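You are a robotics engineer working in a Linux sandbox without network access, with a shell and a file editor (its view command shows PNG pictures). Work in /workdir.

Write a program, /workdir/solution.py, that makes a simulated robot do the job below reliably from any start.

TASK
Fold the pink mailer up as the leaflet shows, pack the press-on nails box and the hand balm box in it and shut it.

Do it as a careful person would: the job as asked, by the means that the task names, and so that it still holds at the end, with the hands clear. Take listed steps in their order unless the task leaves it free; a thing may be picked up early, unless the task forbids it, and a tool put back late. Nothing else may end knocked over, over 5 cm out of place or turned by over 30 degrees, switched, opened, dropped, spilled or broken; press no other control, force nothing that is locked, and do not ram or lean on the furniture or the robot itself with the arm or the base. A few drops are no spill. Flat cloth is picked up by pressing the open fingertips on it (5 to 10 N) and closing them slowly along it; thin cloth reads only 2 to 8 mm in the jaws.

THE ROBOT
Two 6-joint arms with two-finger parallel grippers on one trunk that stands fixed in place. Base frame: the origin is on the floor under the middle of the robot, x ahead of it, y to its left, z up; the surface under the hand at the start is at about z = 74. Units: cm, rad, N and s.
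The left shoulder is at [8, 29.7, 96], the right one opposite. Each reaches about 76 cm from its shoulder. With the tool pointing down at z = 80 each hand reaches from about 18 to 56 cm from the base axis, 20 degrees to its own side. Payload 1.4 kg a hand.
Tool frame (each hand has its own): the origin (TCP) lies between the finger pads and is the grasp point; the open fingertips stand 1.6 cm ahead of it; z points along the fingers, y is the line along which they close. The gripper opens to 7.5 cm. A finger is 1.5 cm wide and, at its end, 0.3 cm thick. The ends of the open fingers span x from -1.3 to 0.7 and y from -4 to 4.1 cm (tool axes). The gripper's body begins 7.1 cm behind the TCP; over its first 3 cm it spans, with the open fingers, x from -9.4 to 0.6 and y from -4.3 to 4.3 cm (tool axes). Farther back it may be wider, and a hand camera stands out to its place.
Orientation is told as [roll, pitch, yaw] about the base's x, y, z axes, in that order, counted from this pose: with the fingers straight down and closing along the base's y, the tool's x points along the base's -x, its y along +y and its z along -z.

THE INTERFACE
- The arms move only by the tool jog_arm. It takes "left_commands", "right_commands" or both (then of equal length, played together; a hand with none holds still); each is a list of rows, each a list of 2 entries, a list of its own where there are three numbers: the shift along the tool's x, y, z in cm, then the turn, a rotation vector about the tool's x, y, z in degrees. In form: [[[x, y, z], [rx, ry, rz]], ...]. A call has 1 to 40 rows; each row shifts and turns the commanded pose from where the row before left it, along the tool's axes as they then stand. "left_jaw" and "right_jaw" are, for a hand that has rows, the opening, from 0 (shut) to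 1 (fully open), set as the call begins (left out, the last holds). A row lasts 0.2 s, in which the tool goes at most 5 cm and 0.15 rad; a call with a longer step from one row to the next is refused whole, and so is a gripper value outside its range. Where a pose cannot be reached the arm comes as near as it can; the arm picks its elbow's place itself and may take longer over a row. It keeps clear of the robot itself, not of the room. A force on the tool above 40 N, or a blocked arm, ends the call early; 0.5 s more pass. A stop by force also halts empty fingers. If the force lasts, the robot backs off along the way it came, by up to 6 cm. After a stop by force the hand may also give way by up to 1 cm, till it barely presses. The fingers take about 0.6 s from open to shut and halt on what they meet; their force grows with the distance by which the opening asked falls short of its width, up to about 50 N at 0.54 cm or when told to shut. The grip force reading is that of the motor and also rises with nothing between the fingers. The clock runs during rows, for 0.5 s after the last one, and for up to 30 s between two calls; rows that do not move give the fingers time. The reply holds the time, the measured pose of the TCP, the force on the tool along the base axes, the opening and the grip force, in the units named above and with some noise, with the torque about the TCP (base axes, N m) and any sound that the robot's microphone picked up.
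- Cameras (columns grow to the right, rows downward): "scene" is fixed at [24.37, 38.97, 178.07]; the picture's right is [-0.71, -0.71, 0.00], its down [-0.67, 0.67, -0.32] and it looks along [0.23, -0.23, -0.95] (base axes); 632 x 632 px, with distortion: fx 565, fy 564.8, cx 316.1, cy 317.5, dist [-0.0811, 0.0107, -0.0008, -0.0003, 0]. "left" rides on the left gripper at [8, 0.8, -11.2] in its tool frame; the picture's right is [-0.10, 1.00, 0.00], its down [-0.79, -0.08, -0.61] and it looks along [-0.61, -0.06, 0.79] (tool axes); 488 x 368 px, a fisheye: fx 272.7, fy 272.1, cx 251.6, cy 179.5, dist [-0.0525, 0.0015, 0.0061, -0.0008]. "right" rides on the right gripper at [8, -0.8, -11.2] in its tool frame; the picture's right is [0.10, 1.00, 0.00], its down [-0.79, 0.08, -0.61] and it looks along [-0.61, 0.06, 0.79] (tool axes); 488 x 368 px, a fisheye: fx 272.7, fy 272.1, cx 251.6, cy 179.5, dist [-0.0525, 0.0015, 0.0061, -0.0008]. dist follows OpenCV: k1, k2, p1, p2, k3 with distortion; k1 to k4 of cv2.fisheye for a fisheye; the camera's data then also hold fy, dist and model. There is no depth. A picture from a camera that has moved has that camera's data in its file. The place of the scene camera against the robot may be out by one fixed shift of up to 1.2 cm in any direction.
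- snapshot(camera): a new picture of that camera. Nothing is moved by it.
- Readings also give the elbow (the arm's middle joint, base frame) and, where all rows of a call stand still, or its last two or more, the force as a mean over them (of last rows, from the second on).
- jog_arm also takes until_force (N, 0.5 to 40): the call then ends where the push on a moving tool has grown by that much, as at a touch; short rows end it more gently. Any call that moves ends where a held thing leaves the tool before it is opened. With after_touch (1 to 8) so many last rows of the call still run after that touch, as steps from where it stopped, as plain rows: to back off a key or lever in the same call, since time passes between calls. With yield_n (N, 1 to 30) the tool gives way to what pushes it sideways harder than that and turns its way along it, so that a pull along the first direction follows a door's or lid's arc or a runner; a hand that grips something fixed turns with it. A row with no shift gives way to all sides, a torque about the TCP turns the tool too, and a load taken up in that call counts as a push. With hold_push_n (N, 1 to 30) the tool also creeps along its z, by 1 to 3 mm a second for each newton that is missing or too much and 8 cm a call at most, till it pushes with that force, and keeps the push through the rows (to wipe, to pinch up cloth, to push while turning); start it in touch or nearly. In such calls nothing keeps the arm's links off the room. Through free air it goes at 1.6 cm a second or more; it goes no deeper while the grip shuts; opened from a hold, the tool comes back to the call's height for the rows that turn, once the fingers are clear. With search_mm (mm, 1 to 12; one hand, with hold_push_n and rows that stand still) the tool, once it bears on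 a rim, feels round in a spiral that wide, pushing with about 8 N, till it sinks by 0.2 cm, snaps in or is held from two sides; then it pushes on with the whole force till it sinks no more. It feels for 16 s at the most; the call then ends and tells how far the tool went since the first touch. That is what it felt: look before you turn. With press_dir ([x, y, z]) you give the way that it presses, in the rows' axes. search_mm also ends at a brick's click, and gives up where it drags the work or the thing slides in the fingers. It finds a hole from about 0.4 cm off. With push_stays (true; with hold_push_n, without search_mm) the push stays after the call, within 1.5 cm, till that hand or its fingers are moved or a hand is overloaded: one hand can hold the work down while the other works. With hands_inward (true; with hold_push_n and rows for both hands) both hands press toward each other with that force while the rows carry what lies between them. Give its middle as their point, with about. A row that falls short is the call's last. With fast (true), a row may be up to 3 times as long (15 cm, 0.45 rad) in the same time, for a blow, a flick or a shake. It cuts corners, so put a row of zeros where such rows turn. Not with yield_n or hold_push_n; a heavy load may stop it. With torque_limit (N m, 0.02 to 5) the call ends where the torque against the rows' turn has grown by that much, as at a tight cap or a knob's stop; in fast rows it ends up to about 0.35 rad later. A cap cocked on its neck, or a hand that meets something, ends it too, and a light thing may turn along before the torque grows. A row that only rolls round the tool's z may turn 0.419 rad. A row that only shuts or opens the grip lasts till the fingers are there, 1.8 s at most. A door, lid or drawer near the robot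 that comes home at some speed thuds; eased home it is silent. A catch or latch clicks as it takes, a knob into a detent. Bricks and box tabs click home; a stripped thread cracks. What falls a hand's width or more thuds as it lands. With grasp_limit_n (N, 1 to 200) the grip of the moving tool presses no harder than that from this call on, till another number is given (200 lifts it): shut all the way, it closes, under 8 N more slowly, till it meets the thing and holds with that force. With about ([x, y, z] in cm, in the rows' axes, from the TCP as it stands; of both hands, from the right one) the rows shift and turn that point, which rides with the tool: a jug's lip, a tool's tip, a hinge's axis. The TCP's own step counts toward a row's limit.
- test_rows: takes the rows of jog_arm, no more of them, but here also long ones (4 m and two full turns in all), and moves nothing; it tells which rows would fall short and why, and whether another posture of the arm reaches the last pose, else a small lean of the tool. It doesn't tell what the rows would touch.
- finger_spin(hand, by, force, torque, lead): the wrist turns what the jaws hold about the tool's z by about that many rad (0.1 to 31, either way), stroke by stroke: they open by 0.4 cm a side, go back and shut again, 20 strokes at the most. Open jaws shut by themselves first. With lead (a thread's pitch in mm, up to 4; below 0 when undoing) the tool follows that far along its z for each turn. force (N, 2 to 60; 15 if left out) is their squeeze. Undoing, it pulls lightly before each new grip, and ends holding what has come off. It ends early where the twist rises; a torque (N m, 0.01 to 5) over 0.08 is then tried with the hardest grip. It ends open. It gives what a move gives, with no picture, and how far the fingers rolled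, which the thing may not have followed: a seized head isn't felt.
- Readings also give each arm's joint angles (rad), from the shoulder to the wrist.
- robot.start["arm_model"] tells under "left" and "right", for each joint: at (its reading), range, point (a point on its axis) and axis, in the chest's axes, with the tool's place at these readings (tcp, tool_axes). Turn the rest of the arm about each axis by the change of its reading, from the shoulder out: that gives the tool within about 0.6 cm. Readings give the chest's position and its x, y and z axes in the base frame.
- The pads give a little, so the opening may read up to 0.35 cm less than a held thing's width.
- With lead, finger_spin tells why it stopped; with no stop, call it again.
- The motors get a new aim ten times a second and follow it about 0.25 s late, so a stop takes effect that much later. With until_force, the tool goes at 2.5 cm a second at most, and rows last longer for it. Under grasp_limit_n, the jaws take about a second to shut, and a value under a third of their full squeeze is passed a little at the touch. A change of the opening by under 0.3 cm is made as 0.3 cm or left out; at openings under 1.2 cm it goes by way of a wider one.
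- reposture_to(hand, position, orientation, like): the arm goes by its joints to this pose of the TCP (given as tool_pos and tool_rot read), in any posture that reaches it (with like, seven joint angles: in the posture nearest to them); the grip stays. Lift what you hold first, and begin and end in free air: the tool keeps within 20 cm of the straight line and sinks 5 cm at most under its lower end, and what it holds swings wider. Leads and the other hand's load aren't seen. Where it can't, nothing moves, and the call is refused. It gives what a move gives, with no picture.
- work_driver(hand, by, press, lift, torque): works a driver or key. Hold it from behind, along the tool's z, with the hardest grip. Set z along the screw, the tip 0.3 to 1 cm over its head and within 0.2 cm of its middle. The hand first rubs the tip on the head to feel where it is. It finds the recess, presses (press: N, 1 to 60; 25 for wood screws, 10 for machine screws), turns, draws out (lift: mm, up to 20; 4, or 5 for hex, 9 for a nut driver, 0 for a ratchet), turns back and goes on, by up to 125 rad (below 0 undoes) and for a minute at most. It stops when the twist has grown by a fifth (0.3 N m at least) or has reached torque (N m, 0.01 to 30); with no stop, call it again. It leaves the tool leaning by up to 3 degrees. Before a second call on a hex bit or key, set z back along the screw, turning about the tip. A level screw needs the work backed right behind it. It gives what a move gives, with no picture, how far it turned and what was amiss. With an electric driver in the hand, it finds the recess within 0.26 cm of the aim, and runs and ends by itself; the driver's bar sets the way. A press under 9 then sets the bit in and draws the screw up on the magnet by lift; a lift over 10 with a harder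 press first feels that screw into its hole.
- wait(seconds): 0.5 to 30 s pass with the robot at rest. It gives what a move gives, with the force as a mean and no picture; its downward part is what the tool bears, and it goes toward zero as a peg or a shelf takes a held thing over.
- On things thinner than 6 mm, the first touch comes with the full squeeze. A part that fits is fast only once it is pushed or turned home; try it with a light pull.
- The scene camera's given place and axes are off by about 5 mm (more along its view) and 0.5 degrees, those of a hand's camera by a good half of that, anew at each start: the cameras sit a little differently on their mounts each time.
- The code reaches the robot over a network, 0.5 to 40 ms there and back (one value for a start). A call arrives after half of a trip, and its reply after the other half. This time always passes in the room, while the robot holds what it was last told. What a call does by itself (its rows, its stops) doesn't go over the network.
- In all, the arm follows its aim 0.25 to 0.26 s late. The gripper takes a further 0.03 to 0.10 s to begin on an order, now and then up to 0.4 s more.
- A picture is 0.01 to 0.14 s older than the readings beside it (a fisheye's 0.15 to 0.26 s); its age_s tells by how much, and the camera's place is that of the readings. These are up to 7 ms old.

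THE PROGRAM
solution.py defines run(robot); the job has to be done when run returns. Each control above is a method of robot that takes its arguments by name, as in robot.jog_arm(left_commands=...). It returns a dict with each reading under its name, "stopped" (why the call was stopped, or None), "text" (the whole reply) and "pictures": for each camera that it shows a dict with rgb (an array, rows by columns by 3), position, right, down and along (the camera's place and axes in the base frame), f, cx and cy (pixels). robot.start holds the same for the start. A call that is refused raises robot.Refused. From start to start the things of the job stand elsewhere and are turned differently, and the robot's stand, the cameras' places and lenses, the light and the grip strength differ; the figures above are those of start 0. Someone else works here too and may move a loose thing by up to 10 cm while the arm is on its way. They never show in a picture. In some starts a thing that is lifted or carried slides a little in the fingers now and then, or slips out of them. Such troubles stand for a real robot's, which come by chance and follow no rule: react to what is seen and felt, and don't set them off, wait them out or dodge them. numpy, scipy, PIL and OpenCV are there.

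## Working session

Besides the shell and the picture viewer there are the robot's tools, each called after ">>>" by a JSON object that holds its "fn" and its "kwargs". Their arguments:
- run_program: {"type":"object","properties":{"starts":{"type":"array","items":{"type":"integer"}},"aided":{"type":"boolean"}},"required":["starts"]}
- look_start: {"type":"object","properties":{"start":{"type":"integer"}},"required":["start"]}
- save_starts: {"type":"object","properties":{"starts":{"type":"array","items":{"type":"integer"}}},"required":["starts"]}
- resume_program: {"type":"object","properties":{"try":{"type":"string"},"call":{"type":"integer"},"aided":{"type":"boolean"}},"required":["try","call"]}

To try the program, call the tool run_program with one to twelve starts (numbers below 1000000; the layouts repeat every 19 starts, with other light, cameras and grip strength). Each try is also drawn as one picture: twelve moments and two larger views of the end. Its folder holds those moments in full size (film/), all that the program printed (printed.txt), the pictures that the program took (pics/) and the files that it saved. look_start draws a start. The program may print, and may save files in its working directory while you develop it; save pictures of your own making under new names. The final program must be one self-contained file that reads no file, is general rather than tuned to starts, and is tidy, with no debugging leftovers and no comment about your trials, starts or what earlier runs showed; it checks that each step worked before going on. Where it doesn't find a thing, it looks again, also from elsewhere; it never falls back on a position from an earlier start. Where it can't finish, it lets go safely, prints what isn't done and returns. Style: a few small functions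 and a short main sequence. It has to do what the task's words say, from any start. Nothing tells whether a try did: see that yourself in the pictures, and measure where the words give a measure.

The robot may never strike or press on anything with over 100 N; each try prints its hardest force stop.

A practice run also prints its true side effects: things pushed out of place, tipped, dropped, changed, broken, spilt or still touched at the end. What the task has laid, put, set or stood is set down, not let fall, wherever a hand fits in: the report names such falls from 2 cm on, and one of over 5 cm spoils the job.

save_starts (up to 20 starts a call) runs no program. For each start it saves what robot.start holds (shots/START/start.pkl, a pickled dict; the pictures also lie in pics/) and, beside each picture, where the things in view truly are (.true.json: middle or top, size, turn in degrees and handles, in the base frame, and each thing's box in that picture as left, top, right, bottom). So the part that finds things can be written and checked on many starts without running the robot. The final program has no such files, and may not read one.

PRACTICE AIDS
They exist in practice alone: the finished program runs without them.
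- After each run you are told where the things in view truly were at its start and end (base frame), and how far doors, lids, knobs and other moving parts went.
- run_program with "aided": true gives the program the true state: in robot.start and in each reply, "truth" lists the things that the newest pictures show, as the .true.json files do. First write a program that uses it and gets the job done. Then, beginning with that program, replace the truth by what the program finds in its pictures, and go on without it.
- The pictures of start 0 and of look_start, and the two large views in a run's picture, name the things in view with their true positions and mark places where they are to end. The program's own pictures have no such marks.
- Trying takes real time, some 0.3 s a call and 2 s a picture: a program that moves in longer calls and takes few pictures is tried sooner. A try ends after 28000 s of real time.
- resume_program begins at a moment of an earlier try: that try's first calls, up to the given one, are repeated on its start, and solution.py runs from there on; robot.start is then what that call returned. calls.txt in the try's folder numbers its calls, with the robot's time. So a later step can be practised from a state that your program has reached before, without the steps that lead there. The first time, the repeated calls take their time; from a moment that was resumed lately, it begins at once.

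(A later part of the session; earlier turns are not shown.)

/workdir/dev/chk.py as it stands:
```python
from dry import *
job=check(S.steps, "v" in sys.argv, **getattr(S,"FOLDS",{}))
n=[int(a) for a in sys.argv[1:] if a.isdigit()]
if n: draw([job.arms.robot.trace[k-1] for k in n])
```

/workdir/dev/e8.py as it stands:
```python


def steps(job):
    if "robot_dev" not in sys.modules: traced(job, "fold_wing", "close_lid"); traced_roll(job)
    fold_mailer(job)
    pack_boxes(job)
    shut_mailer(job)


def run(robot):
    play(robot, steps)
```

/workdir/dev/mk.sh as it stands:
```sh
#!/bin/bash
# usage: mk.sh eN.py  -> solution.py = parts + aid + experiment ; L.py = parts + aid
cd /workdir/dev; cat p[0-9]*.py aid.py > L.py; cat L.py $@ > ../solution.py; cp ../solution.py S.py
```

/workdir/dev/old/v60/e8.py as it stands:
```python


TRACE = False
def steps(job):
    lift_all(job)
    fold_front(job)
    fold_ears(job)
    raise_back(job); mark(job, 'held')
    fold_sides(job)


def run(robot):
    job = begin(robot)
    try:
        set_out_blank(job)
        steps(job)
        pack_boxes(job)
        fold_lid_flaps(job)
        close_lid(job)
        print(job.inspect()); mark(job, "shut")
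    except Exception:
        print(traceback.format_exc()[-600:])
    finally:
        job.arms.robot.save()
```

```bash
cd /workdir; cut -c1-170 runs/070_start13/out.txt; cd dev; ./mk.sh e8.py; python3 chk.py | grep -E "plate|J[0-9]|hands|table|time|Error"
```

```text
    . 422 r [ 3.7 -5.8  3.3] w0.27 F=89 RF=90 Ri=98 Rt=81 Ro=90 RB=90 B=89 Lt=82 LF=90 Li=97 (33.9, 14.6, 74.2, -86.0, 0)
    . 424 r [ 4.  -6.   3.1] w0.27  (33.9, 14.6, 74.1, -86.0, 0)
    . 428 l [-11.3   4.   12.4] w4.45 LB=90 Lo=90 
    . 430 l [-11.3   5.9  12.2] w0.21  
    . 432 l [-6.7  3.2 12.6] w0.22 Lw=106 lid=-3 
    . 435 l [-9.3  3.2 12.5] w0.21 Lw=62 (33.9, 14.6, 74.2, -86.0, 0)
    . 437 l [-9.4  3.3 12.4] w0.21  (33.9, 14.6, 74.1, -86.0, 0)
    . 439 l [-7.6  2.3 12.4] w4.47 Lw=60 lid=-1 
    . 441 l [-15.6   3.7  17.6] w4.47  (33.9, 14.6, 74.2, -86.0, 0)
    . 445 l [-11.3   4.    9.9] w4.47  
    . 447 l [-8.5  2.3 10.3] w4.47 Lw=86 
    . 449 l [-7.4  3.2 10.2] w4.47 Lw=106 (33.9, 14.6, 74.1, -86.0, 0)
    . 451 l [-6.6  4.2 10.1] w4.47 Lw=128 lid=-4 
    . 453 l [-6.4  5.6 10. ] w0.48 Lw=172 lid=1 (34.0, 14.6, 74.1, -86.0, 0)
    . 456 l [-13.5   2.7  13. ] w4.47 Lw=101 (34.0, 14.6, 74.2, -86.0, 0)
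    . 458 r [ 3.7 -5.7  3.5] w0.25  (33.9, 14.6, 74.2, -86.0, 0)
    . 460 r [ 3.7 -7.   3.5] w2.95  (33.9, 14.6, 74.1, -86.0, 0)
@@ 466 t=547.1 ok fold_wing left | est 33.7 14.7 -87.0 Rt=90 Lt=90 Ri=90 B=90 | true ([33.9, 14.6, 74.1], -86.0, 0) F=90 B=90 Ro=90 Lo=90 Rt=81 Lt=82 Ri=98 Li=97 RF=90 LF
    . 470 l [-3.6 -6.   3.2] w0.25  (33.6, 14.5, 74.2, -87.0, 0)
    . 472 l [-3.8 -6.   3.1] w0.25  
    . 476 r [11.   3.5 12.5] w4.49  
    . 478 r [11.   5.5 12.3] w0.21  (33.6, 14.5, 74.1, -87.0, 0)
    . 480 r [ 7.2  2.9 12.7] w0.21 Rw=107 lid=-2 
    . 483 r [ 9.3  3.1 12.7] w0.21 Rw=62 (33.6, 14.5, 74.2, -87.0, 0)
    . 485 r [ 9.4  3.2 12.7] w0.21  
    . 487 r [ 7.6  2.2 12.8] w4.48 Rw=60 
    . 489 r [15.3  3.7 17.9] w4.48  
    . 493 r [11.4  3.8 10. ] w4.48  
    . 495 r [ 8.6  2.  10.3] w4.48 Rw=91 lid=0 
    . 497 r [ 7.2  2.9 10.4] w4.49 Rw=115 lid=-2 
    . 499 r [ 6.4  3.8 10.1] w4.49 Rw=133 lid=-3 (33.6, 14.5, 74.1, -87.0, 0)
    . 501 r [ 6.2  5.  10.1] w0.48 Rw=172 lid=0 (33.6, 14.5, 74.2, -87.0, 0)
    . 504 r [13.6  3.2 12.8] w4.48 Rw=100 
    . 506 l [-3.6 -5.9  3.3] w0.25  
    . 508 l [-3.6 -7.2  3.2] w2.95  (33.6, 14.5, 74.1, -87.0, 0)
@@ 514 t=594.2 ok fold_wing right | est 33.6 14.7 -87.4 Rt=90 Lt=90 Ri=90 B=90 | true ([33.6, 14.5, 74.1], -87.0, 0) F=90 B=90 Ro=90 Lo=90 Rt=81 Lt=82 Ri=98 Li=97 RF=90 R
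@@ 536 t=626.1 ok bend_tuck  | est 33.9 14.8 -86.8 Rt=90 Lt=90 Ri=90 B=90 | true ([34.0, 14.6, 74.1], -87.0, 0) F=90 B=89 Ro=90 Lo=90 Rt=81 Lt=82 Ri=98 Li=97 Lw=100 Rw=10
    . 538 r [20.8 -8.4 11.3] w7.43 T=54 (34.0, 14.6, 74.1, -87.0, 0)
    . 540 l [-0.4  3.6 22.8] w6.05  
    . 542 l [-0.7  3.5 20. ] w6.05  
    . 544 l [-0.6 -0.5 17.1] w6.05 T=76 lid=11 B=91 
    . 546 l [-0.6 -1.2 15. ] w6.06 T=99 lid=17 
    . 548 l [-0.6 -1.7 12.9] w5.31 T=116 lid=26 
    . 550 l [-0.7 -1.4 13.4] w4.89 lid=23 
!! call 551 stopped in row 11 (left hand): the held thing left the tool; the commanded pose is now the measured one []
    . 553 l [-0.4 -3.9  5.7] w4.72 T=107 lid=76 (35.3, 14.4, 74.1, -87.0, 0)
    . 555 l [-0.3 -4.7  6.1] w5.22 T=98 (34.9, 14.3, 74.1, -87.0, 0)
    . 557 l [-0.2 -5.6  6.5] w6.23 lid=78 (34.1, 14.3, 74.1, -86.0, 0)
    . 559 l [-0.3 -5.8  6.3] w6.23 lid=91 T=88 
    . 561 l [-0.5 -6.   6.2] w6.22  
    . 564 l [-0.1 -3.1 19.8] w6.22  
    . 566 l [-15.4  -8.1  20. ] w6.22  
@@ 571 t=656.6 ok close_lid  | est 34.0 14.6 -85.7 Rt=90 Lt=90 Ri=90 B=90 | true None F=89 B=91 Ro=90 Lo=90 Rt=81 Lt=82 Ri=98 Li=97 lid=91 Lw=100 Rw=100 T=88
DONE
#274 stands:2>inspect:1>travel:7(1) hands=1.5a
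#298 fold_front_ear:2>swing_flap:12>travel:8(1) lJ6=9.2b
#300 fold_front_ear:2>swing_flap:12>travel:9(1) lJ6=9.2b
#504 fold_back_ear:5>fold_over:11(2) hands=2.1b
#1184 fold_wing:3>swing_flap:12>travel:8(1) lJ6=8.9a
#1186 fold_wing:3>swing_flap:12>travel:9(1) lJ6=8.9a
time 532
```

>>> {"fn": "run_program", "kwargs": {"starts": [6,5,11,9,2,18,4,13,0,7], "aided": true}}

```text
start 6: the program ran to its end; ended at 307 s after 234 calls; force stops 0; side effects: order box left back ear is still touched; picture: runs/071_start6/film.png
truly, at the start (base frame, cm): pink mailer middle [26.3, 16.2, 74.1], turned -90.0 degrees; press-on nails box middle [53.8, -13.5, 75.6], turned 135.0 degrees; pink mailer inside top [26.7, 16.2, 74.3], turned -90.0 degrees; hand balm box middle [47.2, -20.0, 75.6], turned 135.0 degrees; guest towel middle [23.6, -39.0, 76.1], its own corners [[19.2, -34.2, 74.3], [25.2, -40.5, 74.6], [31.5, -49.0, 74.6], [28.8, -28.4, 74.5]], 35% lying open; pink mailer back wall middle [34.9, 16.2, 74.1], turned to -0.0 degrees (shut 90.0, open 0.0); pink mailer right back ear middle [34.7, 4.7, 74.1], turned to 0.0 degrees (shut 90.0, open 0.0); pink mailer right outer wall middle [26.3, 4.0, 74.1], turned to -0.0 degrees (shut 90.0, open 0.0); pink mailer front wall middle [17.8, 16.2, 74.1], turned to 0.0 degrees (shut 90.0, open 0.0); pink mailer lid middle [43.2, 16.2, 74.1], turned to -0.0 degrees (shut 90.0, open 0.0); pink mailer right wall top middle [26.3, 0.7, 74.1], turned to 0.0 degrees (shut 90.0, open 0.0); pink mailer left back ear middle [34.7, 27.7, 74.1], turned to 0.0 degrees (shut 90.0, open 0.0); pink mailer left outer wall middle [26.3, 28.5, 74.1], turned to -0.0 degrees (shut 90.0, open 0.0); pink mailer right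 front ear middle [17.9, 4.7, 74.1], turned to -0.0 degrees (shut 90.0, open 0.0); pink mailer right lid wing middle [43.4, 5.9, 74.1], turned to 0.0 degrees (shut 90.0, open 0.0); pink mailer right inner wall middle [26.3, -2.5, 74.1], turned to 0.0 degrees (shut 90.0, open 0.0)
truly, at the end (base frame, cm): pink mailer middle [35.4, 12.7, 74.1], turned -89.0 degrees; press-on nails box middle [53.8, -13.5, 75.6], turned 135.0 degrees; pink mailer inside top [35.8, 12.7, 74.3], turned -89.0 degrees; hand balm box middle [47.2, -20.0, 75.6], turned 135.0 degrees; pink mailer left back ear middle [38.9, 21.8, 77.3], turned to 88.8 degrees (shut 90.0, open 0.0); pink mailer left outer wall middle [35.3, 25.0, 74.2], turned to 0.1 degrees (shut 90.0, open 0.0); pink mailer left front ear middle [32.1, 21.3, 76.9], turned to 99.7 degrees (shut 90.0, open 0.0); pink mailer left wall top middle [35.3, 28.2, 74.2], turned to -0.5 degrees (shut 90.0, open 0.0); pink mailer left lid wing middle [42.7, 23.1, 85.4], turned to 0.0 degrees (shut 90.0, open 0.0); pink mailer back wall middle [41.5, 12.8, 77.0], turned to 81.1 degrees (shut 90.0, open 0.0); pink mailer left inner wall middle [35.2, 31.3, 74.9], turned to 15.4 degrees (shut 90.0, open 0.0); pink mailer lid middle [42.8, 12.8, 85.3], turned to -0.0 degrees (shut 90.0, open 0.0); pink mailer front wall middle [29.8, 12.7, 77.0], turned to 90.2 degrees (shut 90.0, open 0.0); pink mailer right inner wall middle [35.6, -5.9, 74.9], turned to 14.6 degrees (shut 90.0, open 0.0); pink mailer right wall top middle [35.5, -2.8, 74.2], turned to 0.3 degrees (shut 90.0, open 0.0); pink mailer right back ear middle [39.1, 4.2, 77.3], turned to 100.5 degrees (shut 90.0, open 0.0)
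truly, parts that move: pink mailer back wall turns from 90 (shut) to 0 (open) degrees: -0 at the start, -0 to 81.1 on the way, 81.1 at the end; pink mailer right back ear turns from 90 (shut) to 0 (open) degrees: 0 at the start, 0 to 172 on the way, 100.5 at the end; pink mailer right outer wall turns from 90 (shut) to 0 (open) degrees: -0 at the start, -0.1 to 0.1 on the way, 0 at the end; pink mailer front wall turns from 90 (shut) to 0 (open) degrees: 0 at the start, 0 to 160.5 on the way, 90.2 at the end; pink mailer lid turns from 90 (shut) to 0 (open) degrees: -0 at the start, -0 to -0 on the way, -0 at the end; pink mailer right wall top turns from 90 (shut) to 0 (open) degrees: 0 at the start, -0.1 to 4.4 on the way, 0.3 at the end; pink mailer left back ear turns from 90 (shut) to 0 (open) degrees: 0 at the start, 0 to 172 on the way, 88.8 at the end; pink mailer left outer wall turns from 90 (shut) to 0 (open) degrees: -0 at the start, -0.1 to 0.1 on the way, 0.1 at the end

start 5: the program ran to its end; ended at 284 s after 223 calls; force stops 0; side effects: order box left back ear is still touched; picture: runs/071_start5/film.png
truly, at the start (base frame, cm): pink mailer middle [22.4, 12.5, 74.1], turned -80.0 degrees; press-on nails box middle [55.6, -18.8, 75.6], turned -180.0 degrees; pink mailer inside top [22.8, 12.6, 74.3], turned -80.0 degrees; hand balm box middle [55.7, -28.1, 75.6], turned -180.0 degrees; pink mailer back wall middle [30.9, 14.1, 74.1], turned to -0.0 degrees (shut 90.0, open 0.0); pink mailer right back ear middle [32.7, 2.7, 74.1], turned to 0.0 degrees (shut 90.0, open 0.0); pink mailer lid middle [39.1, 15.5, 74.1], turned to -0.0 degrees (shut 90.0, open 0.0); pink mailer right lid wing middle [41.0, 5.4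, 74.1], turned to 0.0 degrees (shut 90.0, open 0.0); guest towel middle [23.6, -44.0, 76.1], its own corners [[19.2, -39.2, 74.3], [25.2, -45.5, 74.6], [31.5, -54.0, 74.6], [28.8, -33.4, 74.5]], 35% lying open; pink mailer right outer wall middle [24.6, 0.5, 74.1], turned to -0.0 degrees (shut 90.0, open 0.0); pink mailer right wall top middle [25.2, -2.7, 74.1], turned to 0.0 degrees (shut 90.0, open 0.0); pink mailer left back ear middle [28.7, 25.3, 74.1], turned to 0.0 degrees (shut 90.0, open 0.0); pink mailer tuck flap middle [47.0, 17.0, 74.1], turned to -0.0 degrees (shut 90.0, open 0.0); pink mailer left lid wing middle [37.4, 25.7, 74.1], turned to 0.0 degrees (shut 90.0, open 0.0); pink mailer right inner wall middle [25.7, -5.8, 74.1], turned to 0.0 degrees (shut 90.0, open 0.0); pink mailer front wall middle [14.0, 11.0, 74.1], turned to 0.0 degrees (shut 90.0, open 0.0)
truly, at the end (base frame, cm): pink mailer middle [38.8, 8.2, 74.1], turned -85.0 degrees; press-on nails box middle [55.6, -18.8, 75.6], turned -180.0 degrees; pink mailer inside top [39.2, 8.3, 74.3], turned -85.0 degrees; hand balm box middle [55.7, -28.1, 75.6], turned -180.0 degrees; pink mailer left back ear middle [41.3, 17.5, 77.0], turned to 88.4 degrees (shut 90.0, open 0.0); pink mailer left outer wall middle [37.8, 20.4, 74.2], turned to 0.1 degrees (shut 90.0, open 0.0); pink mailer left front ear middle [34.9, 16.7, 76.9], turned to 94.5 degrees (shut 90.0, open 0.0); pink mailer left wall top middle [37.5, 23.7, 74.2], turned to -0.5 degrees (shut 90.0, open 0.0); pink mailer left lid wing middle [44.1, 19.0, 85.5], turned to 0.0 degrees (shut 90.0, open 0.0); pink mailer back wall middle [44.5, 8.7, 77.1], turned to 87.9 degrees (shut 90.0, open 0.0); pink mailer left inner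 wall middle [37.3, 26.7, 74.9], turned to 15.1 degrees (shut 90.0, open 0.0); pink mailer front wall middle [33.1, 7.8, 77.0], turned to 90.1 degrees (shut 90.0, open 0.0); pink mailer lid middle [44.9, 8.7, 85.4], turned to -0.8 degrees (shut 90.0, open 0.0); pink mailer right inner wall middle [40.3, -10.3, 74.9], turned to 13.0 degrees (shut 90.0, open 0.0); pink mailer right wall top middle [40.0, -7.2, 74.2], turned to 1.1 degrees (shut 90.0, open 0.0); pink mailer right back ear middle [42.7, 0.0, 77.0], turned to 100.4 degrees (shut 90.0, open 0.0)
truly, parts that move: pink mailer back wall turns from 90 (shut) to 0 (open) degrees: -0 at the start, -0 to 87.9 on the way, 87.9 at the end; pink mailer right back ear turns from 90 (shut) to 0 (open) degrees: 0 at the start, 0 to 172 on the way, 100.4 at the end; pink mailer lid turns from 90 (shut) to 0 (open) degrees: -0 at the start, -0.8 to 0.1 on the way, -0.8 at the end; pink mailer right lid wing turns from 90 (shut) to 0 (open) degrees: 0 at the start, 0 to 0.1 on the way, 0.1 at the end; pink mailer right outer wall turns from 90 (shut) to 0 (open) degrees: -0 at the start, -0.1 to 0.1 on the way, 0 at the end; pink mailer right wall top turns from 90 (shut) to 0 (open) degrees: 0 at the start, 0 to 5.9 on the way, 1.1 at the end; pink mailer left back ear turns from 90 (shut) to 0 (open) degrees: 0 at the start, 0 to 172 on the way, 88.4 at the end; pink mailer tuck flap turns from 90 (shut) to 0 (open) degrees: -0 at the start, -0 to -0 on the way, 0 at the end

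start 11: the program ran to its end; ended at 280 s after 222 calls; force stops 0; side effects: order box left back ear is still touched; picture: runs/071_start11/film.png
truly, at the start (base frame, cm): pink mailer middle [29.3, 7.1, 74.1], turned -67.0 degrees; press-on nails box middle [42.4, -19.4, 75.6], turned -154.0 degrees; pink mailer inside top [29.7, 7.3, 74.3], turned -67.0 degrees; hand balm box middle [46.5, -27.8, 75.6], turned -154.0 degrees; guest towel middle [23.6, -49.0, 76.1], its own corners [[19.2, -44.2, 74.3], [25.2, -50.5, 74.6], [31.5, -59.0, 74.6], [28.8, -38.4, 74.5]], 35% lying open; pink mailer front wall middle [21.5, 3.8, 74.1], turned to 0.0 degrees (shut 90.0, open 0.0); pink mailer left outer wall middle [24.5, 18.4, 74.1], turned to -0.0 degrees (shut 90.0, open 0.0); pink mailer back wall middle [37.2, 10.5, 74.1], turned to -0.0 degrees (shut 90.0, open 0.0); pink mailer left front ear middle [17.0, 14.4, 74.1], turned to -0.0 degrees (shut 90.0, open 0.0); pink mailer right front ear middle [26.1, -6.7, 74.1], turned to -0.0 degrees (shut 90.0, open 0.0); pink mailer right outer wall middle [34.1, -4.1, 74.1], turned to -0.0 degrees (shut 90.0, open 0.0); pink mailer left wall top middle [23.2, 21.4, 74.1], turned to 0.0 degrees (shut 90.0, open 0.0); pink mailer left back ear middle [32.5, 21.0, 74.1], turned to 0.0 degrees (shut 90.0, open 0.0); pink mailer right wall top middle [35.4, -7.1, 74.1], turned to 0.0 degrees (shut 90.0, open 0.0); pink mailer right back ear middle [41.6, -0.1, 74.1], turned to 0.0 degrees (shut 90.0, open 0.0); pink mailer left inner wall middle [21.9, 24.3, 74.1], turned to 0.0 degrees (shut 90.0, open 0.0)
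truly, at the end (base frame, cm): pink mailer middle [35.8, 13.6, 74.1], turned -84.0 degrees; press-on nails box middle [42.4, -19.4, 75.6], turned -154.0 degrees; pink mailer inside top [36.2, 13.6, 74.3], turned -84.0 degrees; hand balm box middle [46.5, -27.8, 75.6], turned -154.0 degrees; pink mailer left back ear middle [38.1, 22.9, 77.0], turned to 88.3 degrees (shut 90.0, open 0.0); pink mailer left outer wall middle [34.5, 25.7, 74.2], turned to 0.0 degrees (shut 90.0, open 0.0); pink mailer left front ear middle [31.7, 21.7, 76.9], turned to 99.7 degrees (shut 90.0, open 0.0); pink mailer left wall top middle [34.1, 29.0, 74.2], turned to 0.5 degrees (shut 90.0, open 0.0); pink mailer left lid wing middle [40.8, 24.5, 85.5], turned to -0.0 degrees (shut 90.0, open 0.0); pink mailer back wall middle [41.5, 14.2, 77.1], turned to 88.2 degrees (shut 90.0, open 0.0); pink mailer left inner wall middle [33.8, 32.1, 74.5], turned to 5.6 degrees (shut 90.0, open 0.0); pink mailer front wall middle [30.2, 12.9, 77.0], turned to 89.5 degrees (shut 90.0, open 0.0); pink mailer lid middle [41.9, 14.2, 85.4], turned to -0.8 degrees (shut 90.0, open 0.0); pink mailer right inner wall middle [37.9, -4.9, 74.7], turned to 12.0 degrees (shut 90.0, open 0.0); pink mailer right wall top middle [37.5, -1.8, 74.2], turned to -0.4 degrees (shut 90.0, open 0.0); pink mailer right back ear middle [40.0, 5.4, 77.0], turned to 100.1 degrees (shut 90.0, open 0.0)
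truly, parts that move: pink mailer front wall turns from 90 (shut) to 0 (open) degrees: 0 at the start, 0 to 160.5 on the way, 89.5 at the end; pink mailer left outer wall turns from 90 (shut) to 0 (open) degrees: -0 at the start, -0 to 0.1 on the way, 0 at the end; pink mailer back wall turns from 90 (shut) to 0 (open) degrees: -0 at the start, -0 to 88.2 on the way, 88.2 at the end; pink mailer left front ear turns from 90 (shut) to 0 (open) degrees: -0 at the start, -76.8 to 172 on the way, 99.7 at the end; pink mailer right front ear turns from 90 (shut) to 0 (open) degrees: -0 at the start, -76.8 to 172 on the way, 100 at the end; pink mailer right outer wall turns from 90 (shut) to 0 (open) degrees: -0 at the start, -0.4 to 0.1 on the way, 0.1 at the end; pink mailer left wall top turns from 90 (shut) to 0 (open) degrees: 0 at the start, 0 to 3.4 on the way, 0.5 at the end; pink mailer left back ear turns from 90 (shut) to 0 (open) degrees: 0 at the start, 0 to 172 on the way, 88.3 at the end

start 9: the program ran to its end; ended at 303 s after 234 calls; force stops 0; side effects: order box left back ear is still touched; picture: runs/071_start9/film.png
truly, at the start (base frame, cm): pink mailer middle [29.8, 18.8, 74.1], turned -108.0 degrees; press-on nails box middle [41.9, -17.1, 75.6], turned -66.0 degrees; pink mailer inside top [30.2, 18.6, 74.3], turned -108.0 degrees; hand balm box middle [50.5, -13.4, 75.6], turned -66.0 degrees; pink mailer left back ear middle [41.4, 27.0, 74.1], turned to 0.0 degrees (shut 90.0, open 0.0); pink mailer left outer wall middle [33.7, 30.4, 74.1], turned to -0.0 degrees (shut 90.0, open 0.0); pink mailer back wall middle [37.9, 16.1, 74.1], turned to -0.0 degrees (shut 90.0, open 0.0); guest towel middle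 [28.6, -39.0, 76.1], its own corners [[24.2, -34.2, 74.3], [30.2, -40.5, 74.6], [36.5, -49.0, 74.6], [33.8, -28.4, 74.5]], 35% lying open; pink mailer left wall top middle [34.7, 33.5, 74.1], turned to 0.0 degrees (shut 90.0, open 0.0); pink mailer left inner wall middle [35.7, 36.5, 74.1], turned to 0.0 degrees (shut 90.0, open 0.0); pink mailer left lid wing middle [49.2, 23.2, 74.1], turned to 0.0 degrees (shut 90.0, open 0.0); pink mailer left front ear middle [25.4, 32.3, 74.1], turned to -0.0 degrees (shut 90.0, open 0.0); pink mailer front wall middle [21.7, 21.5, 74.1], turned to 0.0 degrees (shut 90.0, open 0.0); pink mailer lid middle [45.9, 13.4, 74.1], turned to -0.0 degrees (shut 90.0, open 0.0); pink mailer right back ear middle [34.2, 5.2, 74.1], turned to 0.0 degrees (shut 90.0, open 0.0); pink mailer right outer wall middle [26.0, 7.1, 74.1], turned to -0.0 degrees (shut 90.0, open 0.0)
truly, at the end (base frame, cm): pink mailer middle [36.5, 16.5, 74.1], turned -93.0 degrees; press-on nails box middle [41.9, -17.1, 75.6], turned -66.0 degrees; pink mailer inside top [36.9, 16.4, 74.3], turned -93.0 degrees; hand balm box middle [50.5, -13.4, 75.6], turned -66.0 degrees; pink mailer left back ear middle [40.1, 25.3, 76.9], turned to 89.5 degrees (shut 90.0, open 0.0); pink mailer left outer wall middle [37.1, 28.7, 74.2], turned to 0.1 degrees (shut 90.0, open 0.0); pink mailer left front ear middle [33.7, 25.2, 76.9], turned to 99.6 degrees (shut 90.0, open 0.0); pink mailer left wall top middle [37.2, 31.9, 74.2], turned to -0.5 degrees (shut 90.0, open 0.0); pink mailer left lid wing middle [42.9, 26.5, 85.5], turned to -0.0 degrees (shut 90.0, open 0.0); pink mailer back wall middle [42.1, 16.2, 77.1], turned to 89.3 degrees (shut 90.0, open 0.0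); pink mailer left inner wall middle [37.4, 35.0, 74.8], turned to 12.7 degrees (shut 90.0, open 0.0); pink mailer front wall middle [30.8, 16.7, 77.0], turned to 90.0 degrees (shut 90.0, open 0.0); pink mailer lid middle [42.4, 16.2, 85.4], turned to -1.2 degrees (shut 90.0, open 0.0); pink mailer right inner wall middle [35.5, -2.1, 74.8], turned to 13.1 degrees (shut 90.0, open 0.0); pink mailer right wall top middle [35.7, 1.0, 74.2], turned to -0.5 degrees (shut 90.0, open 0.0); pink mailer right back ear middle [39.3, 7.8, 76.9], turned to 100.3 degrees (shut 90.0, open 0.0)
truly, parts that move: pink mailer left back ear turns from 90 (shut) to 0 (open) degrees: 0 at the start, 0 to 172 on the way, 89.5 at the end; pink mailer left outer wall turns from 90 (shut) to 0 (open) degrees: -0 at the start, -0.1 to 0.3 on the way, 0.1 at the end; pink mailer back wall turns from 90 (shut) to 0 (open) degrees: -0 at the start, -0 to 89.3 on the way, 89.3 at the end; pink mailer left wall top turns from 90 (shut) to 0 (open) degrees: 0 at the start, -0.5 to 4.3 on the way, -0.5 at the end; pink mailer left inner wall turns from 90 (shut) to 0 (open) degrees: 0 at the start, 0 to 41.3 on the way, 12.7 at the end; pink mailer left lid wing turns from 90 (shut) to 0 (open) degrees: 0 at the start, 0 to 0.1 on the way, -0 at the end; pink mailer left front ear turns from 90 (shut) to 0 (open) degrees: -0 at the start, -76 to 172 on the way, 99.6 at the end; pink mailer front wall turns from 90 (shut) to 0 (open) degrees: 0 at the start, 0 to 160.3 on the way, 90 at the end

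start 2: the program ran to its end; ended at 332 s after 262 calls; force stops 0; side effects: order box left back ear is still touched; picture: runs/071_start2/film.png
truly, at the start (base frame, cm): pink mailer middle [41.9, 27.5, 74.1], turned -104.0 degrees; press-on nails box middle [47.8, -6.7, 75.6], turned 169.0 degrees; pink mailer inside top [42.2, 27.4, 74.3], turned -104.0 degrees; hand balm box middle [46.1, -15.8, 75.6], turned 169.0 degrees; guest towel middle [33.6, -34.0, 76.1], its own corners [[29.2, -29.2, 74.3], [35.2, -35.5, 74.6], [41.5, -44.0, 74.6], [38.8, -23.4, 74.5]], 35% lying open; pink mailer right front ear middle [31.0, 18.3, 74.1], turned to -0.0 degrees (shut 90.0, open 0.0); pink mailer front wall middle [33.6, 29.5, 74.1], turned to 0.0 degrees (shut 90.0, open 0.0); pink mailer right outer wall middle [39.0, 15.6, 74.1], turned to -0.0 degrees (shut 90.0, open 0.0); pink mailer right wall top middle [38.2, 12.4, 74.1], turned to 0.0 degrees (shut 90.0, open 0.0); pink mailer right inner wall middle [37.5, 9.3, 74.1], turned to 0.0 degrees (shut 90.0, open 0.0); pink mailer right back ear middle [47.4, 14.3, 74.1], turned to 0.0 degrees (shut 90.0, open 0.0); pink mailer back wall middle [50.2, 25.5, 74.1], turned to -0.0 degrees (shut 90.0, open 0.0); pink mailer left front ear middle [36.4, 40.6, 74.1], turned to -0.0 degrees (shut 90.0, open 0.0); pink mailer left outer wall middle [44.7, 39.4, 74.1], turned to -0.0 degrees (shut 90.0, open 0.0); pink mailer left wall top middle [45.5, 42.5, 74.1], turned to 0.0 degrees (shut 90.0, open 0.0); pink mailer left back ear middle [52.7, 36.7, 74.1], turned to 0.0 degrees (shut 90.0, open 0.0)
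truly, at the end (base frame, cm): pink mailer middle [36.9, 21.0, 74.1], turned -93.0 degrees; press-on nails box middle [47.8, -6.7, 75.6], turned 169.0 degrees; pink mailer inside top [37.3, 21.0, 74.3], turned -93.0 degrees; hand balm box middle [46.1, -15.8, 75.6], turned 169.0 degrees; pink mailer left back ear middle [40.6, 29.8, 77.0], turned to 90.0 degrees (shut 90.0, open 0.0); pink mailer left outer wall middle [37.6, 33.3, 74.2], turned to 0.0 degrees (shut 90.0, open 0.0); pink mailer left front ear middle [34.2, 29.8, 76.9], turned to 99.6 degrees (shut 90.0, open 0.0); pink mailer left wall top middle [37.7, 36.5, 74.2], turned to 0.3 degrees (shut 90.0, open 0.0); pink mailer left lid wing middle [43.5, 31.0, 85.5], turned to 0.0 degrees (shut 90.0, open 0.0); pink mailer back wall middle [42.6, 20.7, 77.1], turned to 88.7 degrees (shut 90.0, open 0.0); pink mailer left inner wall middle [37.9, 39.6, 74.5], turned to 7.5 degrees (shut 90.0, open 0.0); pink mailer lid middle [42.9, 20.7, 85.4], turned to -1.2 degrees (shut 90.0, open 0.0); pink mailer front wall middle [31.3, 21.3, 77.0], turned to 89.7 degrees (shut 90.0, open 0.0); pink mailer right inner wall middle [36.0, 2.5, 74.9], turned to 16.0 degrees (shut 90.0, open 0.0); pink mailer right wall top middle [36.1, 5.6, 74.2], turned to 0.1 degrees (shut 90.0, open 0.0); pink mailer right back ear middle [39.7, 12.2, 77.0], turned to 98.1 degrees (shut 90.0, open 0.0)
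truly, parts that move: pink mailer right front ear turns from 90 (shut) to 0 (open) degrees: -0 at the start, -77.5 to 172 on the way, 99.8 at the end; pink mailer front wall turns from 90 (shut) to 0 (open) degrees: 0 at the start, 0 to 160.8 on the way, 89.7 at the end; pink mailer right outer wall turns from 90 (shut) to 0 (open) degrees: -0 at the start, -0.1 to 0.1 on the way, 0 at the end; pink mailer right wall top turns from 90 (shut) to 0 (open) degrees: 0 at the start, -0.1 to 4.2 on the way, 0.1 at the end; pink mailer right inner wall turns from 90 (shut) to 0 (open) degrees: 0 at the start, 0 to 41.3 on the way, 16 at the end; pink mailer right back ear turns from 90 (shut) to 0 (open) degrees: 0 at the start, 0 to 171.1 on the way, 98.1 at the end; pink mailer back wall turns from 90 (shut) to 0 (open) degrees: -0 at the start, -0 to 88.7 on the way, 88.7 at the end; pink mailer left front ear turns from 90 (shut) to 0 (open) degrees: -0 at the start, -77.5 to 172 on the way, 99.6 at the end

start 18: the program ran to its end; ended at 362 s after 285 calls; force stops 0; side effects: order box left back ear is still touched; picture: runs/071_start18/film.png
truly, at the start (base frame, cm): pink mailer middle [27.5, 16.4, 74.1], turned -116.0 degrees; press-on nails box middle [45.8, -12.5, 75.6], turned -135.0 degrees; pink mailer inside top [27.9, 16.2, 74.3], turned -116.0 degrees; hand balm box middle [52.4, -19.1, 75.6], turned -135.0 degrees; pink mailer back wall middle [35.2, 12.6, 74.1], turned to -0.0 degrees (shut 90.0, open 0.0); pink mailer left back ear middle [40.1, 23.0, 74.1], turned to 0.0 degrees (shut 90.0, open 0.0); pink mailer lid middle [42.8, 8.9, 74.1], turned to -0.0 degrees (shut 90.0, open 0.0); pink mailer left lid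 wing middle [47.4, 18.1, 74.1], turned to 0.0 degrees (shut 90.0, open 0.0); pink mailer left outer wall middle [32.9, 27.4, 74.1], turned to -0.0 degrees (shut 90.0, open 0.0); guest towel middle [28.6, -39.0, 76.1], its own corners [[24.2, -34.2, 74.3], [30.2, -40.5, 74.6], [36.5, -49.0, 74.6], [33.8, -28.4, 74.5]], 35% lying open; pink mailer left wall top middle [34.3, 30.3, 74.1], turned to 0.0 degrees (shut 90.0, open 0.0); pink mailer right back ear middle [30.1, 2.3, 74.1], turned to 0.0 degrees (shut 90.0, open 0.0); pink mailer left inner wall middle [35.7, 33.1, 74.1], turned to 0.0 degrees (shut 90.0, open 0.0); pink mailer front wall middle [19.9, 20.1, 74.1], turned to 0.0 degrees (shut 90.0, open 0.0); pink mailer right lid wing middle [38.3, -0.4, 74.1], turned to 0.0 degrees (shut 90.0, open 0.0); pink mailer tuck flap middle [50.0, 5.4, 74.1], turned to -0.0 degrees (shut 90.0, open 0.0)
truly, at the end (base frame, cm): pink mailer middle [38.3, 16.5, 74.1], turned -94.0 degrees; press-on nails box middle [45.8, -12.5, 75.6], turned -135.0 degrees; pink mailer inside top [38.7, 16.5, 74.3], turned -94.0 degrees; hand balm box middle [52.4, -19.1, 75.6], turned -135.0 degrees; pink mailer left back ear middle [42.2, 25.3, 77.0], turned to 89.6 degrees (shut 90.0, open 0.0); pink mailer left outer wall middle [39.2, 28.7, 74.2], turned to 0.0 degrees (shut 90.0, open 0.0); pink mailer left front ear middle [35.7, 25.3, 76.9], turned to 99.5 degrees (shut 90.0, open 0.0); pink mailer left wall top middle [39.4, 32.0, 74.2], turned to 0.2 degrees (shut 90.0, open 0.0); pink mailer left lid wing middle [45.2, 26.4, 85.5], turned to 0.0 degrees (shut 90.0, open 0.0); pink mailer back wall middle [44.1, 16.1, 77.1], turned to 87.8 degrees (shut 90.0, open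 0.0); pink mailer left inner wall middle [39.6, 35.1, 74.8], turned to 13.1 degrees (shut 90.0, open 0.0); pink mailer front wall middle [32.7, 16.9, 77.0], turned to 89.5 degrees (shut 90.0, open 0.0); pink mailer lid middle [44.5, 16.1, 85.4], turned to -1.5 degrees (shut 90.0, open 0.0); pink mailer right inner wall middle [37.1, -2.0, 74.7], turned to 12.3 degrees (shut 90.0, open 0.0); pink mailer right wall top middle [37.3, 1.1, 74.2], turned to -0.5 degrees (shut 90.0, open 0.0); pink mailer right back ear middle [41.0, 7.7, 77.0], turned to 97.9 degrees (shut 90.0, open 0.0)
truly, parts that move: pink mailer back wall turns from 90 (shut) to 0 (open) degrees: -0 at the start, -0 to 87.8 on the way, 87.8 at the end; pink mailer left back ear turns from 90 (shut) to 0 (open) degrees: 0 at the start, 0 to 172 on the way, 89.6 at the end; pink mailer lid turns from 90 (shut) to 0 (open) degrees: -0 at the start, -1.5 to 0.1 on the way, -1.5 at the end; pink mailer left lid wing turns from 90 (shut) to 0 (open) degrees: 0 at the start, 0 to 0.1 on the way, 0 at the end; pink mailer left outer wall turns from 90 (shut) to 0 (open) degrees: -0 at the start, -0.1 to 0.1 on the way, 0 at the end; pink mailer left wall top turns from 90 (shut) to 0 (open) degrees: 0 at the start, 0 to 5.3 on the way, 0.2 at the end; pink mailer right back ear turns from 90 (shut) to 0 (open) degrees: 0 at the start, 0 to 168.5 on the way, 97.9 at the end; pink mailer left inner wall turns from 90 (shut) to 0 (open) degrees: 0 at the start, 0 to 37.6 on the way, 13.1 at the end

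start 4: the program ran to its end; ended at 286 s after 225 calls; force stops 0; side effects: order box left back ear is still touched; picture: runs/071_start4/film.png
truly, at the start (base frame, cm): pink mailer middle [41.3, 6.8, 74.1], turned -120.0 degrees; press-on nails box middle [57.3, -21.1, 75.6], turned -113.0 degrees; pink mailer inside top [41.7, 6.6, 74.3], turned -120.0 degrees; hand balm box middle [65.9, -24.7, 75.6], turned -113.0 degrees; pink mailer front wall middle [33.9, 11.1, 74.1], turned to 0.0 degrees (shut 90.0, open 0.0); pink mailer right front ear middle [28.3, 1.1, 74.1], turned to -0.0 degrees (shut 90.0, open 0.0); pink mailer right inner wall middle [31.9, -9.3, 74.1], turned to 0.0 degrees (shut 90.0, open 0.0); pink mailer left front ear middle [39.8, 21.0, 74.1], turned to -0.0 degrees (shut 90.0, open 0.0); pink mailer right outer wall middle [35.2, -3.8, 74.1], turned to -0.0 degrees (shut 90.0, open 0.0); pink mailer right wall top middle [33.5, -6.6, 74.1], turned to 0.0 degrees (shut 90.0, open 0.0); pink mailer left outer wall middle [47.5, 17.4, 74.1], turned to -0.0 degrees (shut 90.0, open 0.0); pink mailer back wall middle [48.7, 2.5, 74.1], turned to -0.0 degrees (shut 90.0, open 0.0); pink mailer right back ear middle [42.8, -7.3, 74.1], turned to 0.0 degrees (shut 90.0, open 0.0); pink mailer left wall top middle [49.1, 20.2, 74.1], turned to 0.0 degrees (shut 90.0, open 0.0); pink mailer right lid wing middle [50.9, -10.7, 74.1], turned to 0.0 degrees (shut 90.0, open 0.0); pink mailer left back ear middle [54.4, 12.5, 74.1], turned to 0.0 degrees (shut 90.0, open 0.0)
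truly, at the end (base frame, cm): pink mailer middle [36.4, 12.1, 74.1], turned -87.0 degrees; press-on nails box middle [57.3, -21.1, 75.6], turned -113.0 degrees; hand balm box middle [65.9, -24.7, 75.6], turned -113.0 degrees; pink mailer left back ear middle [40.0, 21.3, 77.5], turned to 89.5 degrees (shut 90.0, open 0.0); pink mailer left outer wall middle [35.8, 24.3, 74.2], turned to 0.2 degrees (shut 90.0, open 0.0); pink mailer left front ear middle [32.8, 20.5, 76.9], turned to 99.6 degrees (shut 90.0, open 0.0); pink mailer left wall top middle [35.6, 27.5, 74.2], turned to 0.5 degrees (shut 90.0, open 0.0); pink mailer left lid wing middle [44.7, 22.9, 85.1], turned to -0.0 degrees (shut 90.0, open 0.0); pink mailer back wall middle [42.9, 12.4, 77.0], turned to 73.9 degrees (shut 90.0, open 0.0); pink mailer left inner wall middle [35.4, 30.7, 74.2], turned to -0.5 degrees (shut 90.0, open 0.0); pink mailer lid middle [45.2, 12.6, 85.0], turned to -0.0 degrees (shut 90.0, open 0.0); pink mailer front wall middle [30.8, 11.8, 77.0], turned to 90.1 degrees (shut 90.0, open 0.0); pink mailer right inner wall middle [37.5, -6.5, 74.9], turned to 14.3 degrees (shut 90.0, open 0.0); pink mailer right wall top middle [37.3, -3.4, 74.2], turned to 0.2 degrees (shut 90.0, open 0.0); pink mailer right back ear middle [41.0, 3.8, 77.5], turned to 100.3 degrees (shut 90.0, open 0.0); pink mailer right outer wall middle [37.1, -0.2, 74.2], turned to -0.0 degrees (shut 90.0, open 0.0)
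truly, parts that move: pink mailer front wall turns from 90 (shut) to 0 (open) degrees: 0 at the start, 0 to 160.9 on the way, 90.1 at the end; pink mailer right front ear turns from 90 (shut) to 0 (open) degrees: -0 at the start, -77.9 to 172 on the way, 100 at the end; pink mailer right inner wall turns from 90 (shut) to 0 (open) degrees: 0 at the start, 0 to 39.7 on the way, 14.3 at the end; pink mailer left front ear turns from 90 (shut) to 0 (open) degrees: -0 at the start, -77.9 to 172 on the way, 99.6 at the end; pink mailer right outer wall turns from 90 (shut) to 0 (open) degrees: -0 at the start, -0.1 to 0.1 on the way, -0 at the end; pink mailer right wall top turns from 90 (shut) to 0 (open) degrees: 0 at the start, -0.1 to 4.4 on the way, 0.2 at the end; pink mailer left outer wall turns from 90 (shut) to 0 (open) degrees: -0 at the start, -0 to 0.2 on the way, 0.2 at the end; pink mailer back wall turns from 90 (shut) to 0 (open) degrees: -0 at the start, -0 to 73.9 on the way, 73.9 at the end

start 13: the program ran to its end; ended at 287 s after 222 calls; force stops 0; side effects: order box left back ear is still touched; picture: runs/071_start13/film.png
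truly, at the start (base frame, cm): pink mailer middle [25.3, 19.0, 74.1], turned -73.0 degrees; press-on nails box middle [43.3, -13.6, 75.6], turned -115.0 degrees; pink mailer inside top [25.6, 19.1, 74.3], turned -73.0 degrees; hand balm box middle [51.8, -17.5, 75.6], turned -115.0 degrees; guest towel middle [23.6, -44.0, 76.1], its own corners [[19.2, -39.2, 74.3], [25.2, -45.5, 74.6], [31.5, -54.0, 74.6], [28.8, -33.4, 74.5]], 35% lying open; pink mailer back wall middle [33.5, 21.5, 74.1], turned to -0.0 degrees (shut 90.0, open 0.0); pink mailer right outer wall middle [28.8, 7.3, 74.1], turned to -0.0 degrees (shut 90.0, open 0.0); pink mailer right back ear middle [36.6, 10.4, 74.1], turned to 0.0 degrees (shut 90.0, open 0.0); pink mailer right wall top middle [29.7, 4.2, 74.1], turned to 0.0 degrees (shut 90.0, open 0.0); pink mailer front wall middle [17.1, 16.5, 74.1], turned to 0.0 degrees (shut 90.0, open 0.0); pink mailer right front ear middle [20.5, 5.6, 74.1], turned to -0.0 degrees (shut 90.0, open 0.0); pink mailer right inner wall middle [30.7, 1.1, 74.1], turned to 0.0 degrees (shut 90.0, open 0.0); pink mailer lid middle [41.5, 23.9, 74.1], turned to -0.0 degrees (shut 90.0, open 0.0); pink mailer right lid wing middle [44.6, 14.0, 74.1], turned to 0.0 degrees (shut 90.0, open 0.0); pink mailer left back ear middle [30.0, 32.4, 74.1], turned to 0.0 degrees (shut 90.0, open 0.0); pink mailer left outer wall middle [21.7, 30.7, 74.1], turned to -0.0 degrees (shut 90.0, open 0.0)
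truly, at the end (base frame, cm): pink mailer middle [38.1, 19.5, 74.1], turned -87.0 degrees; press-on nails box middle [43.3, -13.6, 75.6], turned -115.0 degrees; pink mailer inside top [38.5, 19.5, 74.3], turned -87.0 degrees; hand balm box middle [51.8, -17.5, 75.6], turned -115.0 degrees; pink mailer left back ear middle [41.0, 28.7, 77.1], turned to 88.7 degrees (shut 90.0, open 0.0); pink mailer left outer wall middle [37.5, 31.7, 74.2], turned to 0.0 degrees (shut 90.0, open 0.0); pink mailer left front ear middle [34.5, 27.9, 76.9], turned to 99.8 degrees (shut 90.0, open 0.0); pink mailer left wall top middle [37.3, 35.0, 74.2], turned to 0.1 degrees (shut 90.0, open 0.0); pink mailer left lid wing middle [44.2, 30.2, 85.5], turned to -0.0 degrees (shut 90.0, open 0.0); pink mailer back wall middle [44.0, 19.8, 77.1], turned to 85.9 degrees (shut 90.0, open 0.0); pink mailer left inner wall middle [37.1, 38.1, 74.8], turned to 12.0 degrees (shut 90.0, open 0.0); pink mailer front wall middle [32.5, 19.2, 77.0], turned to 89.9 degrees (shut 90.0, open 0.0); pink mailer lid middle [44.7, 19.9, 85.4], turned to -1.5 degrees (shut 90.0, open 0.0); pink mailer right inner wall middle [39.2, 1.0, 74.9], turned to 15.2 degrees (shut 90.0, open 0.0); pink mailer right wall top middle [39.0, 4.1, 74.2], turned to -0.0 degrees (shut 90.0, open 0.0); pink mailer right back ear middle [42.0, 11.2, 77.1], turned to 100.4 degrees (shut 90.0, open 0.0)
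truly, parts that move: pink mailer back wall turns from 90 (shut) to 0 (open) degrees: -0 at the start, -0 to 85.9 on the way, 85.9 at the end; pink mailer right outer wall turns from 90 (shut) to 0 (open) degrees: -0 at the start, -0.1 to 0.1 on the way, 0.1 at the end; pink mailer right back ear turns from 90 (shut) to 0 (open) degrees: 0 at the start, 0 to 172 on the way, 100.4 at the end; pink mailer right wall top turns from 90 (shut) to 0 (open) degrees: 0 at the start, 0 to 7.3 on the way, -0 at the end; pink mailer front wall turns from 90 (shut) to 0 (open) degrees: 0 at the start, 0 to 160.3 on the way, 89.9 at the end; pink mailer right front ear turns from 90 (shut) to 0 (open) degrees: -0 at the start, -76.2 to 172 on the way, 99.8 at the end; pink mailer right inner wall turns from 90 (shut) to 0 (open) degrees: 0 at the start, 0 to 36.5 on the way, 15.2 at the end; pink mailer lid turns from 90 (shut) to 0 (open) degrees: -0 at the start, -1.5 to 0.1 on the way, -1.5 at the end

start 0: the program ran to its end; ended at 291 s after 222 calls; force stops 0; side effects: order box left back ear is still touched; picture: runs/071_start0/film.png
truly, at the start (base frame, cm): pink mailer middle [34.7, 26.0, 74.1], turned -59.0 degrees; press-on nails box middle [57.0, -14.2, 75.6], turned 16.0 degrees; pink mailer inside top [35.0, 26.2, 74.3], turned -59.0 degrees; hand balm box middle [54.5, -5.2, 75.6], turned 16.0 degrees; guest towel middle [28.6, -39.0, 76.1], its own corners [[24.2, -34.2, 74.3], [30.2, -40.5, 74.6], [36.5, -49.0, 74.6], [33.8, -28.4, 74.5]], 35% lying open; pink mailer front wall middle [27.3, 21.7, 74.1], turned to 0.0 degrees (shut 90.0, open 0.0); pink mailer back wall middle [42.1, 30.4, 74.1], turned to -0.0 degrees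 (shut 90.0, open 0.0); pink mailer right outer wall middle [40.9, 15.5, 74.1], turned to -0.0 degrees (shut 90.0, open 0.0); pink mailer right front ear middle [33.3, 11.8, 74.1], turned to -0.0 degrees (shut 90.0, open 0.0); pink mailer right back ear middle [47.8, 20.4, 74.1], turned to 0.0 degrees (shut 90.0, open 0.0); pink mailer left outer wall middle [28.4, 36.6, 74.1], turned to -0.0 degrees (shut 90.0, open 0.0); pink mailer right wall top middle [42.6, 12.7, 74.1], turned to 0.0 degrees (shut 90.0, open 0.0); pink mailer left front ear middle [21.6, 31.6, 74.1], turned to -0.0 degrees (shut 90.0, open 0.0); pink mailer left back ear middle [36.1, 40.2, 74.1], turned to 0.0 degrees (shut 90.0, open 0.0); pink mailer left wall top middle [26.8, 39.3, 74.1], turned to 0.0 degrees (shut 90.0, open 0.0); pink mailer right inner wall middle [44.2, 10.0, 74.1], turned to 0.0 degrees (shut 90.0, open 0.0)
truly, at the end (base frame, cm): pink mailer middle [36.6, 17.3, 74.1], turned -78.0 degrees; press-on nails box middle [57.0, -14.2, 75.6], turned 16.0 degrees; hand balm box middle [54.5, -5.2, 75.6], turned 16.0 degrees; pink mailer left back ear middle [38.7, 27.0, 77.5], turned to 88.9 degrees (shut 90.0, open 0.0); pink mailer left outer wall middle [34.2, 29.3, 74.2], turned to 0.1 degrees (shut 90.0, open 0.0); pink mailer left front ear middle [31.8, 25.1, 76.9], turned to 99.7 degrees (shut 90.0, open 0.0); pink mailer left wall top middle [33.5, 32.5, 74.2], turned to -0.5 degrees (shut 90.0, open 0.0); pink mailer left lid wing middle [42.9, 29.1, 85.2], turned to 0.0 degrees (shut 90.0, open 0.0); pink mailer back wall middle [42.9, 18.6, 77.0], turned to 75.6 degrees (shut 90.0, open 0.0); pink mailer left inner wall middle [32.9, 35.5, 74.8], turned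 to 13.5 degrees (shut 90.0, open 0.0); pink mailer lid middle [44.9, 19.0, 85.1], turned to -0.0 degrees (shut 90.0, open 0.0); pink mailer front wall middle [31.1, 16.2, 77.0], turned to 89.7 degrees (shut 90.0, open 0.0); pink mailer right inner wall middle [40.4, -0.9, 74.9], turned to 13.7 degrees (shut 90.0, open 0.0); pink mailer right wall top middle [39.8, 2.1, 74.2], turned to 0.6 degrees (shut 90.0, open 0.0); pink mailer right back ear middle [42.3, 9.8, 77.4], turned to 100.5 degrees (shut 90.0, open 0.0); pink mailer right outer wall middle [39.1, 5.3, 74.2], turned to 0.0 degrees (shut 90.0, open 0.0)
truly, parts that move: pink mailer front wall turns from 90 (shut) to 0 (open) degrees: 0 at the start, 0 to 160.7 on the way, 89.7 at the end; pink mailer back wall turns from 90 (shut) to 0 (open) degrees: -0 at the start, -0 to 75.6 on the way, 75.6 at the end; pink mailer right outer wall turns from 90 (shut) to 0 (open) degrees: -0 at the start, -0.1 to 0.1 on the way, 0 at the end; pink mailer right front ear turns from 90 (shut) to 0 (open) degrees: -0 at the start, -77.4 to 172 on the way, 99.9 at the end; pink mailer right back ear turns from 90 (shut) to 0 (open) degrees: 0 at the start, 0 to 172 on the way, 100.5 at the end; pink mailer left outer wall turns from 90 (shut) to 0 (open) degrees: -0 at the start, -0.1 to 0.1 on the way, 0.1 at the end; pink mailer right wall top turns from 90 (shut) to 0 (open) degrees: 0 at the start, -0.1 to 5 on the way, 0.6 at the end; pink mailer left front ear turns from 90 (shut) to 0 (open) degrees: -0 at the start, -77.4 to 172 on the way, 99.7 at the end

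start 7: the program ran to its end; ended at 282 s after 222 calls; force stops 0; side effects: order box left back ear is still touched; picture: runs/071_start7/film.png
truly, at the start (base frame, cm): pink mailer middle [37.1, 5.5, 74.1], turned -66.0 degrees; press-on nails box middle [49.1, -24.0, 75.6], turned 175.0 degrees; pink mailer inside top [37.5, 5.7, 74.3], turned -66.0 degrees; hand balm box middle [48.3, -33.3, 75.6], turned 175.0 degrees; pink mailer left outer wall middle [32.1, 16.7, 74.1], turned to -0.0 degrees (shut 90.0, open 0.0); pink mailer front wall middle [29.3, 2.0, 74.1], turned to 0.0 degrees (shut 90.0, open 0.0); pink mailer left front ear middle [24.7, 12.6, 74.1], turned to -0.0 degrees (shut 90.0, open 0.0); pink mailer left wall top middle [30.8, 19.7, 74.1], turned to 0.0 degrees (shut 90.0, open 0.0); pink mailer back wall middle [44.9, 9.0, 74.1], turned to -0.0 degrees (shut 90.0, open 0.0); pink mailer left back ear middle [40.1, 19.4, 74.1], turned to 0.0 degrees (shut 90.0, open 0.0); pink mailer left inner wall middle [29.5, 22.6, 74.1], turned to 0.0 degrees (shut 90.0, open 0.0); pink mailer right front ear middle [34.1, -8.4, 74.1], turned to -0.0 degrees (shut 90.0, open 0.0); pink mailer right outer wall middle [42.1, -5.7, 74.1], turned to -0.0 degrees (shut 90.0, open 0.0); pink mailer right back ear middle [49.5, -1.5, 74.1], turned to 0.0 degrees (shut 90.0, open 0.0); pink mailer lid middle [52.6, 12.4, 74.1], turned to -0.0 degrees (shut 90.0, open 0.0); pink mailer left lid wing middle [48.5, 21.9, 74.1], turned to 0.0 degrees (shut 90.0, open 0.0)
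truly, at the end (base frame, cm): pink mailer middle [38.2, 10.2, 74.1], turned -79.0 degrees; press-on nails box middle [49.1, -24.0, 75.6], turned 175.0 degrees; pink mailer inside top [38.6, 10.3, 74.3], turned -79.0 degrees; hand balm box middle [48.3, -33.3, 75.6], turned 175.0 degrees; pink mailer left back ear middle [39.6, 19.8, 77.0], turned to 85.9 degrees (shut 90.0, open 0.0); pink mailer left outer wall middle [35.8, 22.2, 74.2], turned to 0.1 degrees (shut 90.0, open 0.0); pink mailer left front ear middle [33.4, 18.0, 76.9], turned to 99.5 degrees (shut 90.0, open 0.0); pink mailer left wall top middle [35.2, 25.4, 74.2], turned to -0.5 degrees (shut 90.0, open 0.0); pink mailer left lid wing middle [42.1, 21.5, 85.5], turned to -0.0 degrees (shut 90.0, open 0.0); pink mailer back wall middle [43.8, 11.3, 77.1], turned to 88.6 degrees (shut 90.0, open 0.0); pink mailer left inner wall middle [34.6, 28.5, 74.8], turned to 12.9 degrees (shut 90.0, open 0.0); pink mailer front wall middle [32.6, 9.1, 77.0], turned to 89.8 degrees (shut 90.0, open 0.0); pink mailer lid middle [44.0, 11.4, 85.4], turned to -0.6 degrees (shut 90.0, open 0.0); pink mailer right inner wall middle [41.7, -8.0, 74.8], turned to 12.3 degrees (shut 90.0, open 0.0); pink mailer right wall top middle [41.2, -5.0, 74.2], turned to 0.2 degrees (shut 90.0, open 0.0); pink mailer right back ear middle [43.0, 2.5, 77.0], turned to 100.3 degrees (shut 90.0, open 0.0)
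truly, parts that move: pink mailer left outer wall turns from 90 (shut) to 0 (open) degrees: -0 at the start, -0.2 to 0.2 on the way, 0.1 at the end; pink mailer front wall turns from 90 (shut) to 0 (open) degrees: 0 at the start, 0 to 160.6 on the way, 89.8 at the end; pink mailer left front ear turns from 90 (shut) to 0 (open) degrees: -0 at the start, -77.2 to 172 on the way, 99.5 at the end; pink mailer left wall top turns from 90 (shut) to 0 (open) degrees: 0 at the start, -0.5 to 4.3 on the way, -0.5 at the end; pink mailer back wall turns from 90 (shut) to 0 (open) degrees: -0 at the start, -0 to 88.6 on the way, 88.6 at the end; pink mailer left back ear turns from 90 (shut) to 0 (open) degrees: 0 at the start, 0 to 172 on the way, 85.9 at the end; pink mailer left inner wall turns from 90 (shut) to 0 (open) degrees: 0 at the start, 0 to 40.7 on the way, 12.9 at the end; pink mailer right front ear turns from 90 (shut) to 0 (open) degrees: -0 at the start, -77.2 to 172 on the way, 99.8 at the end
```

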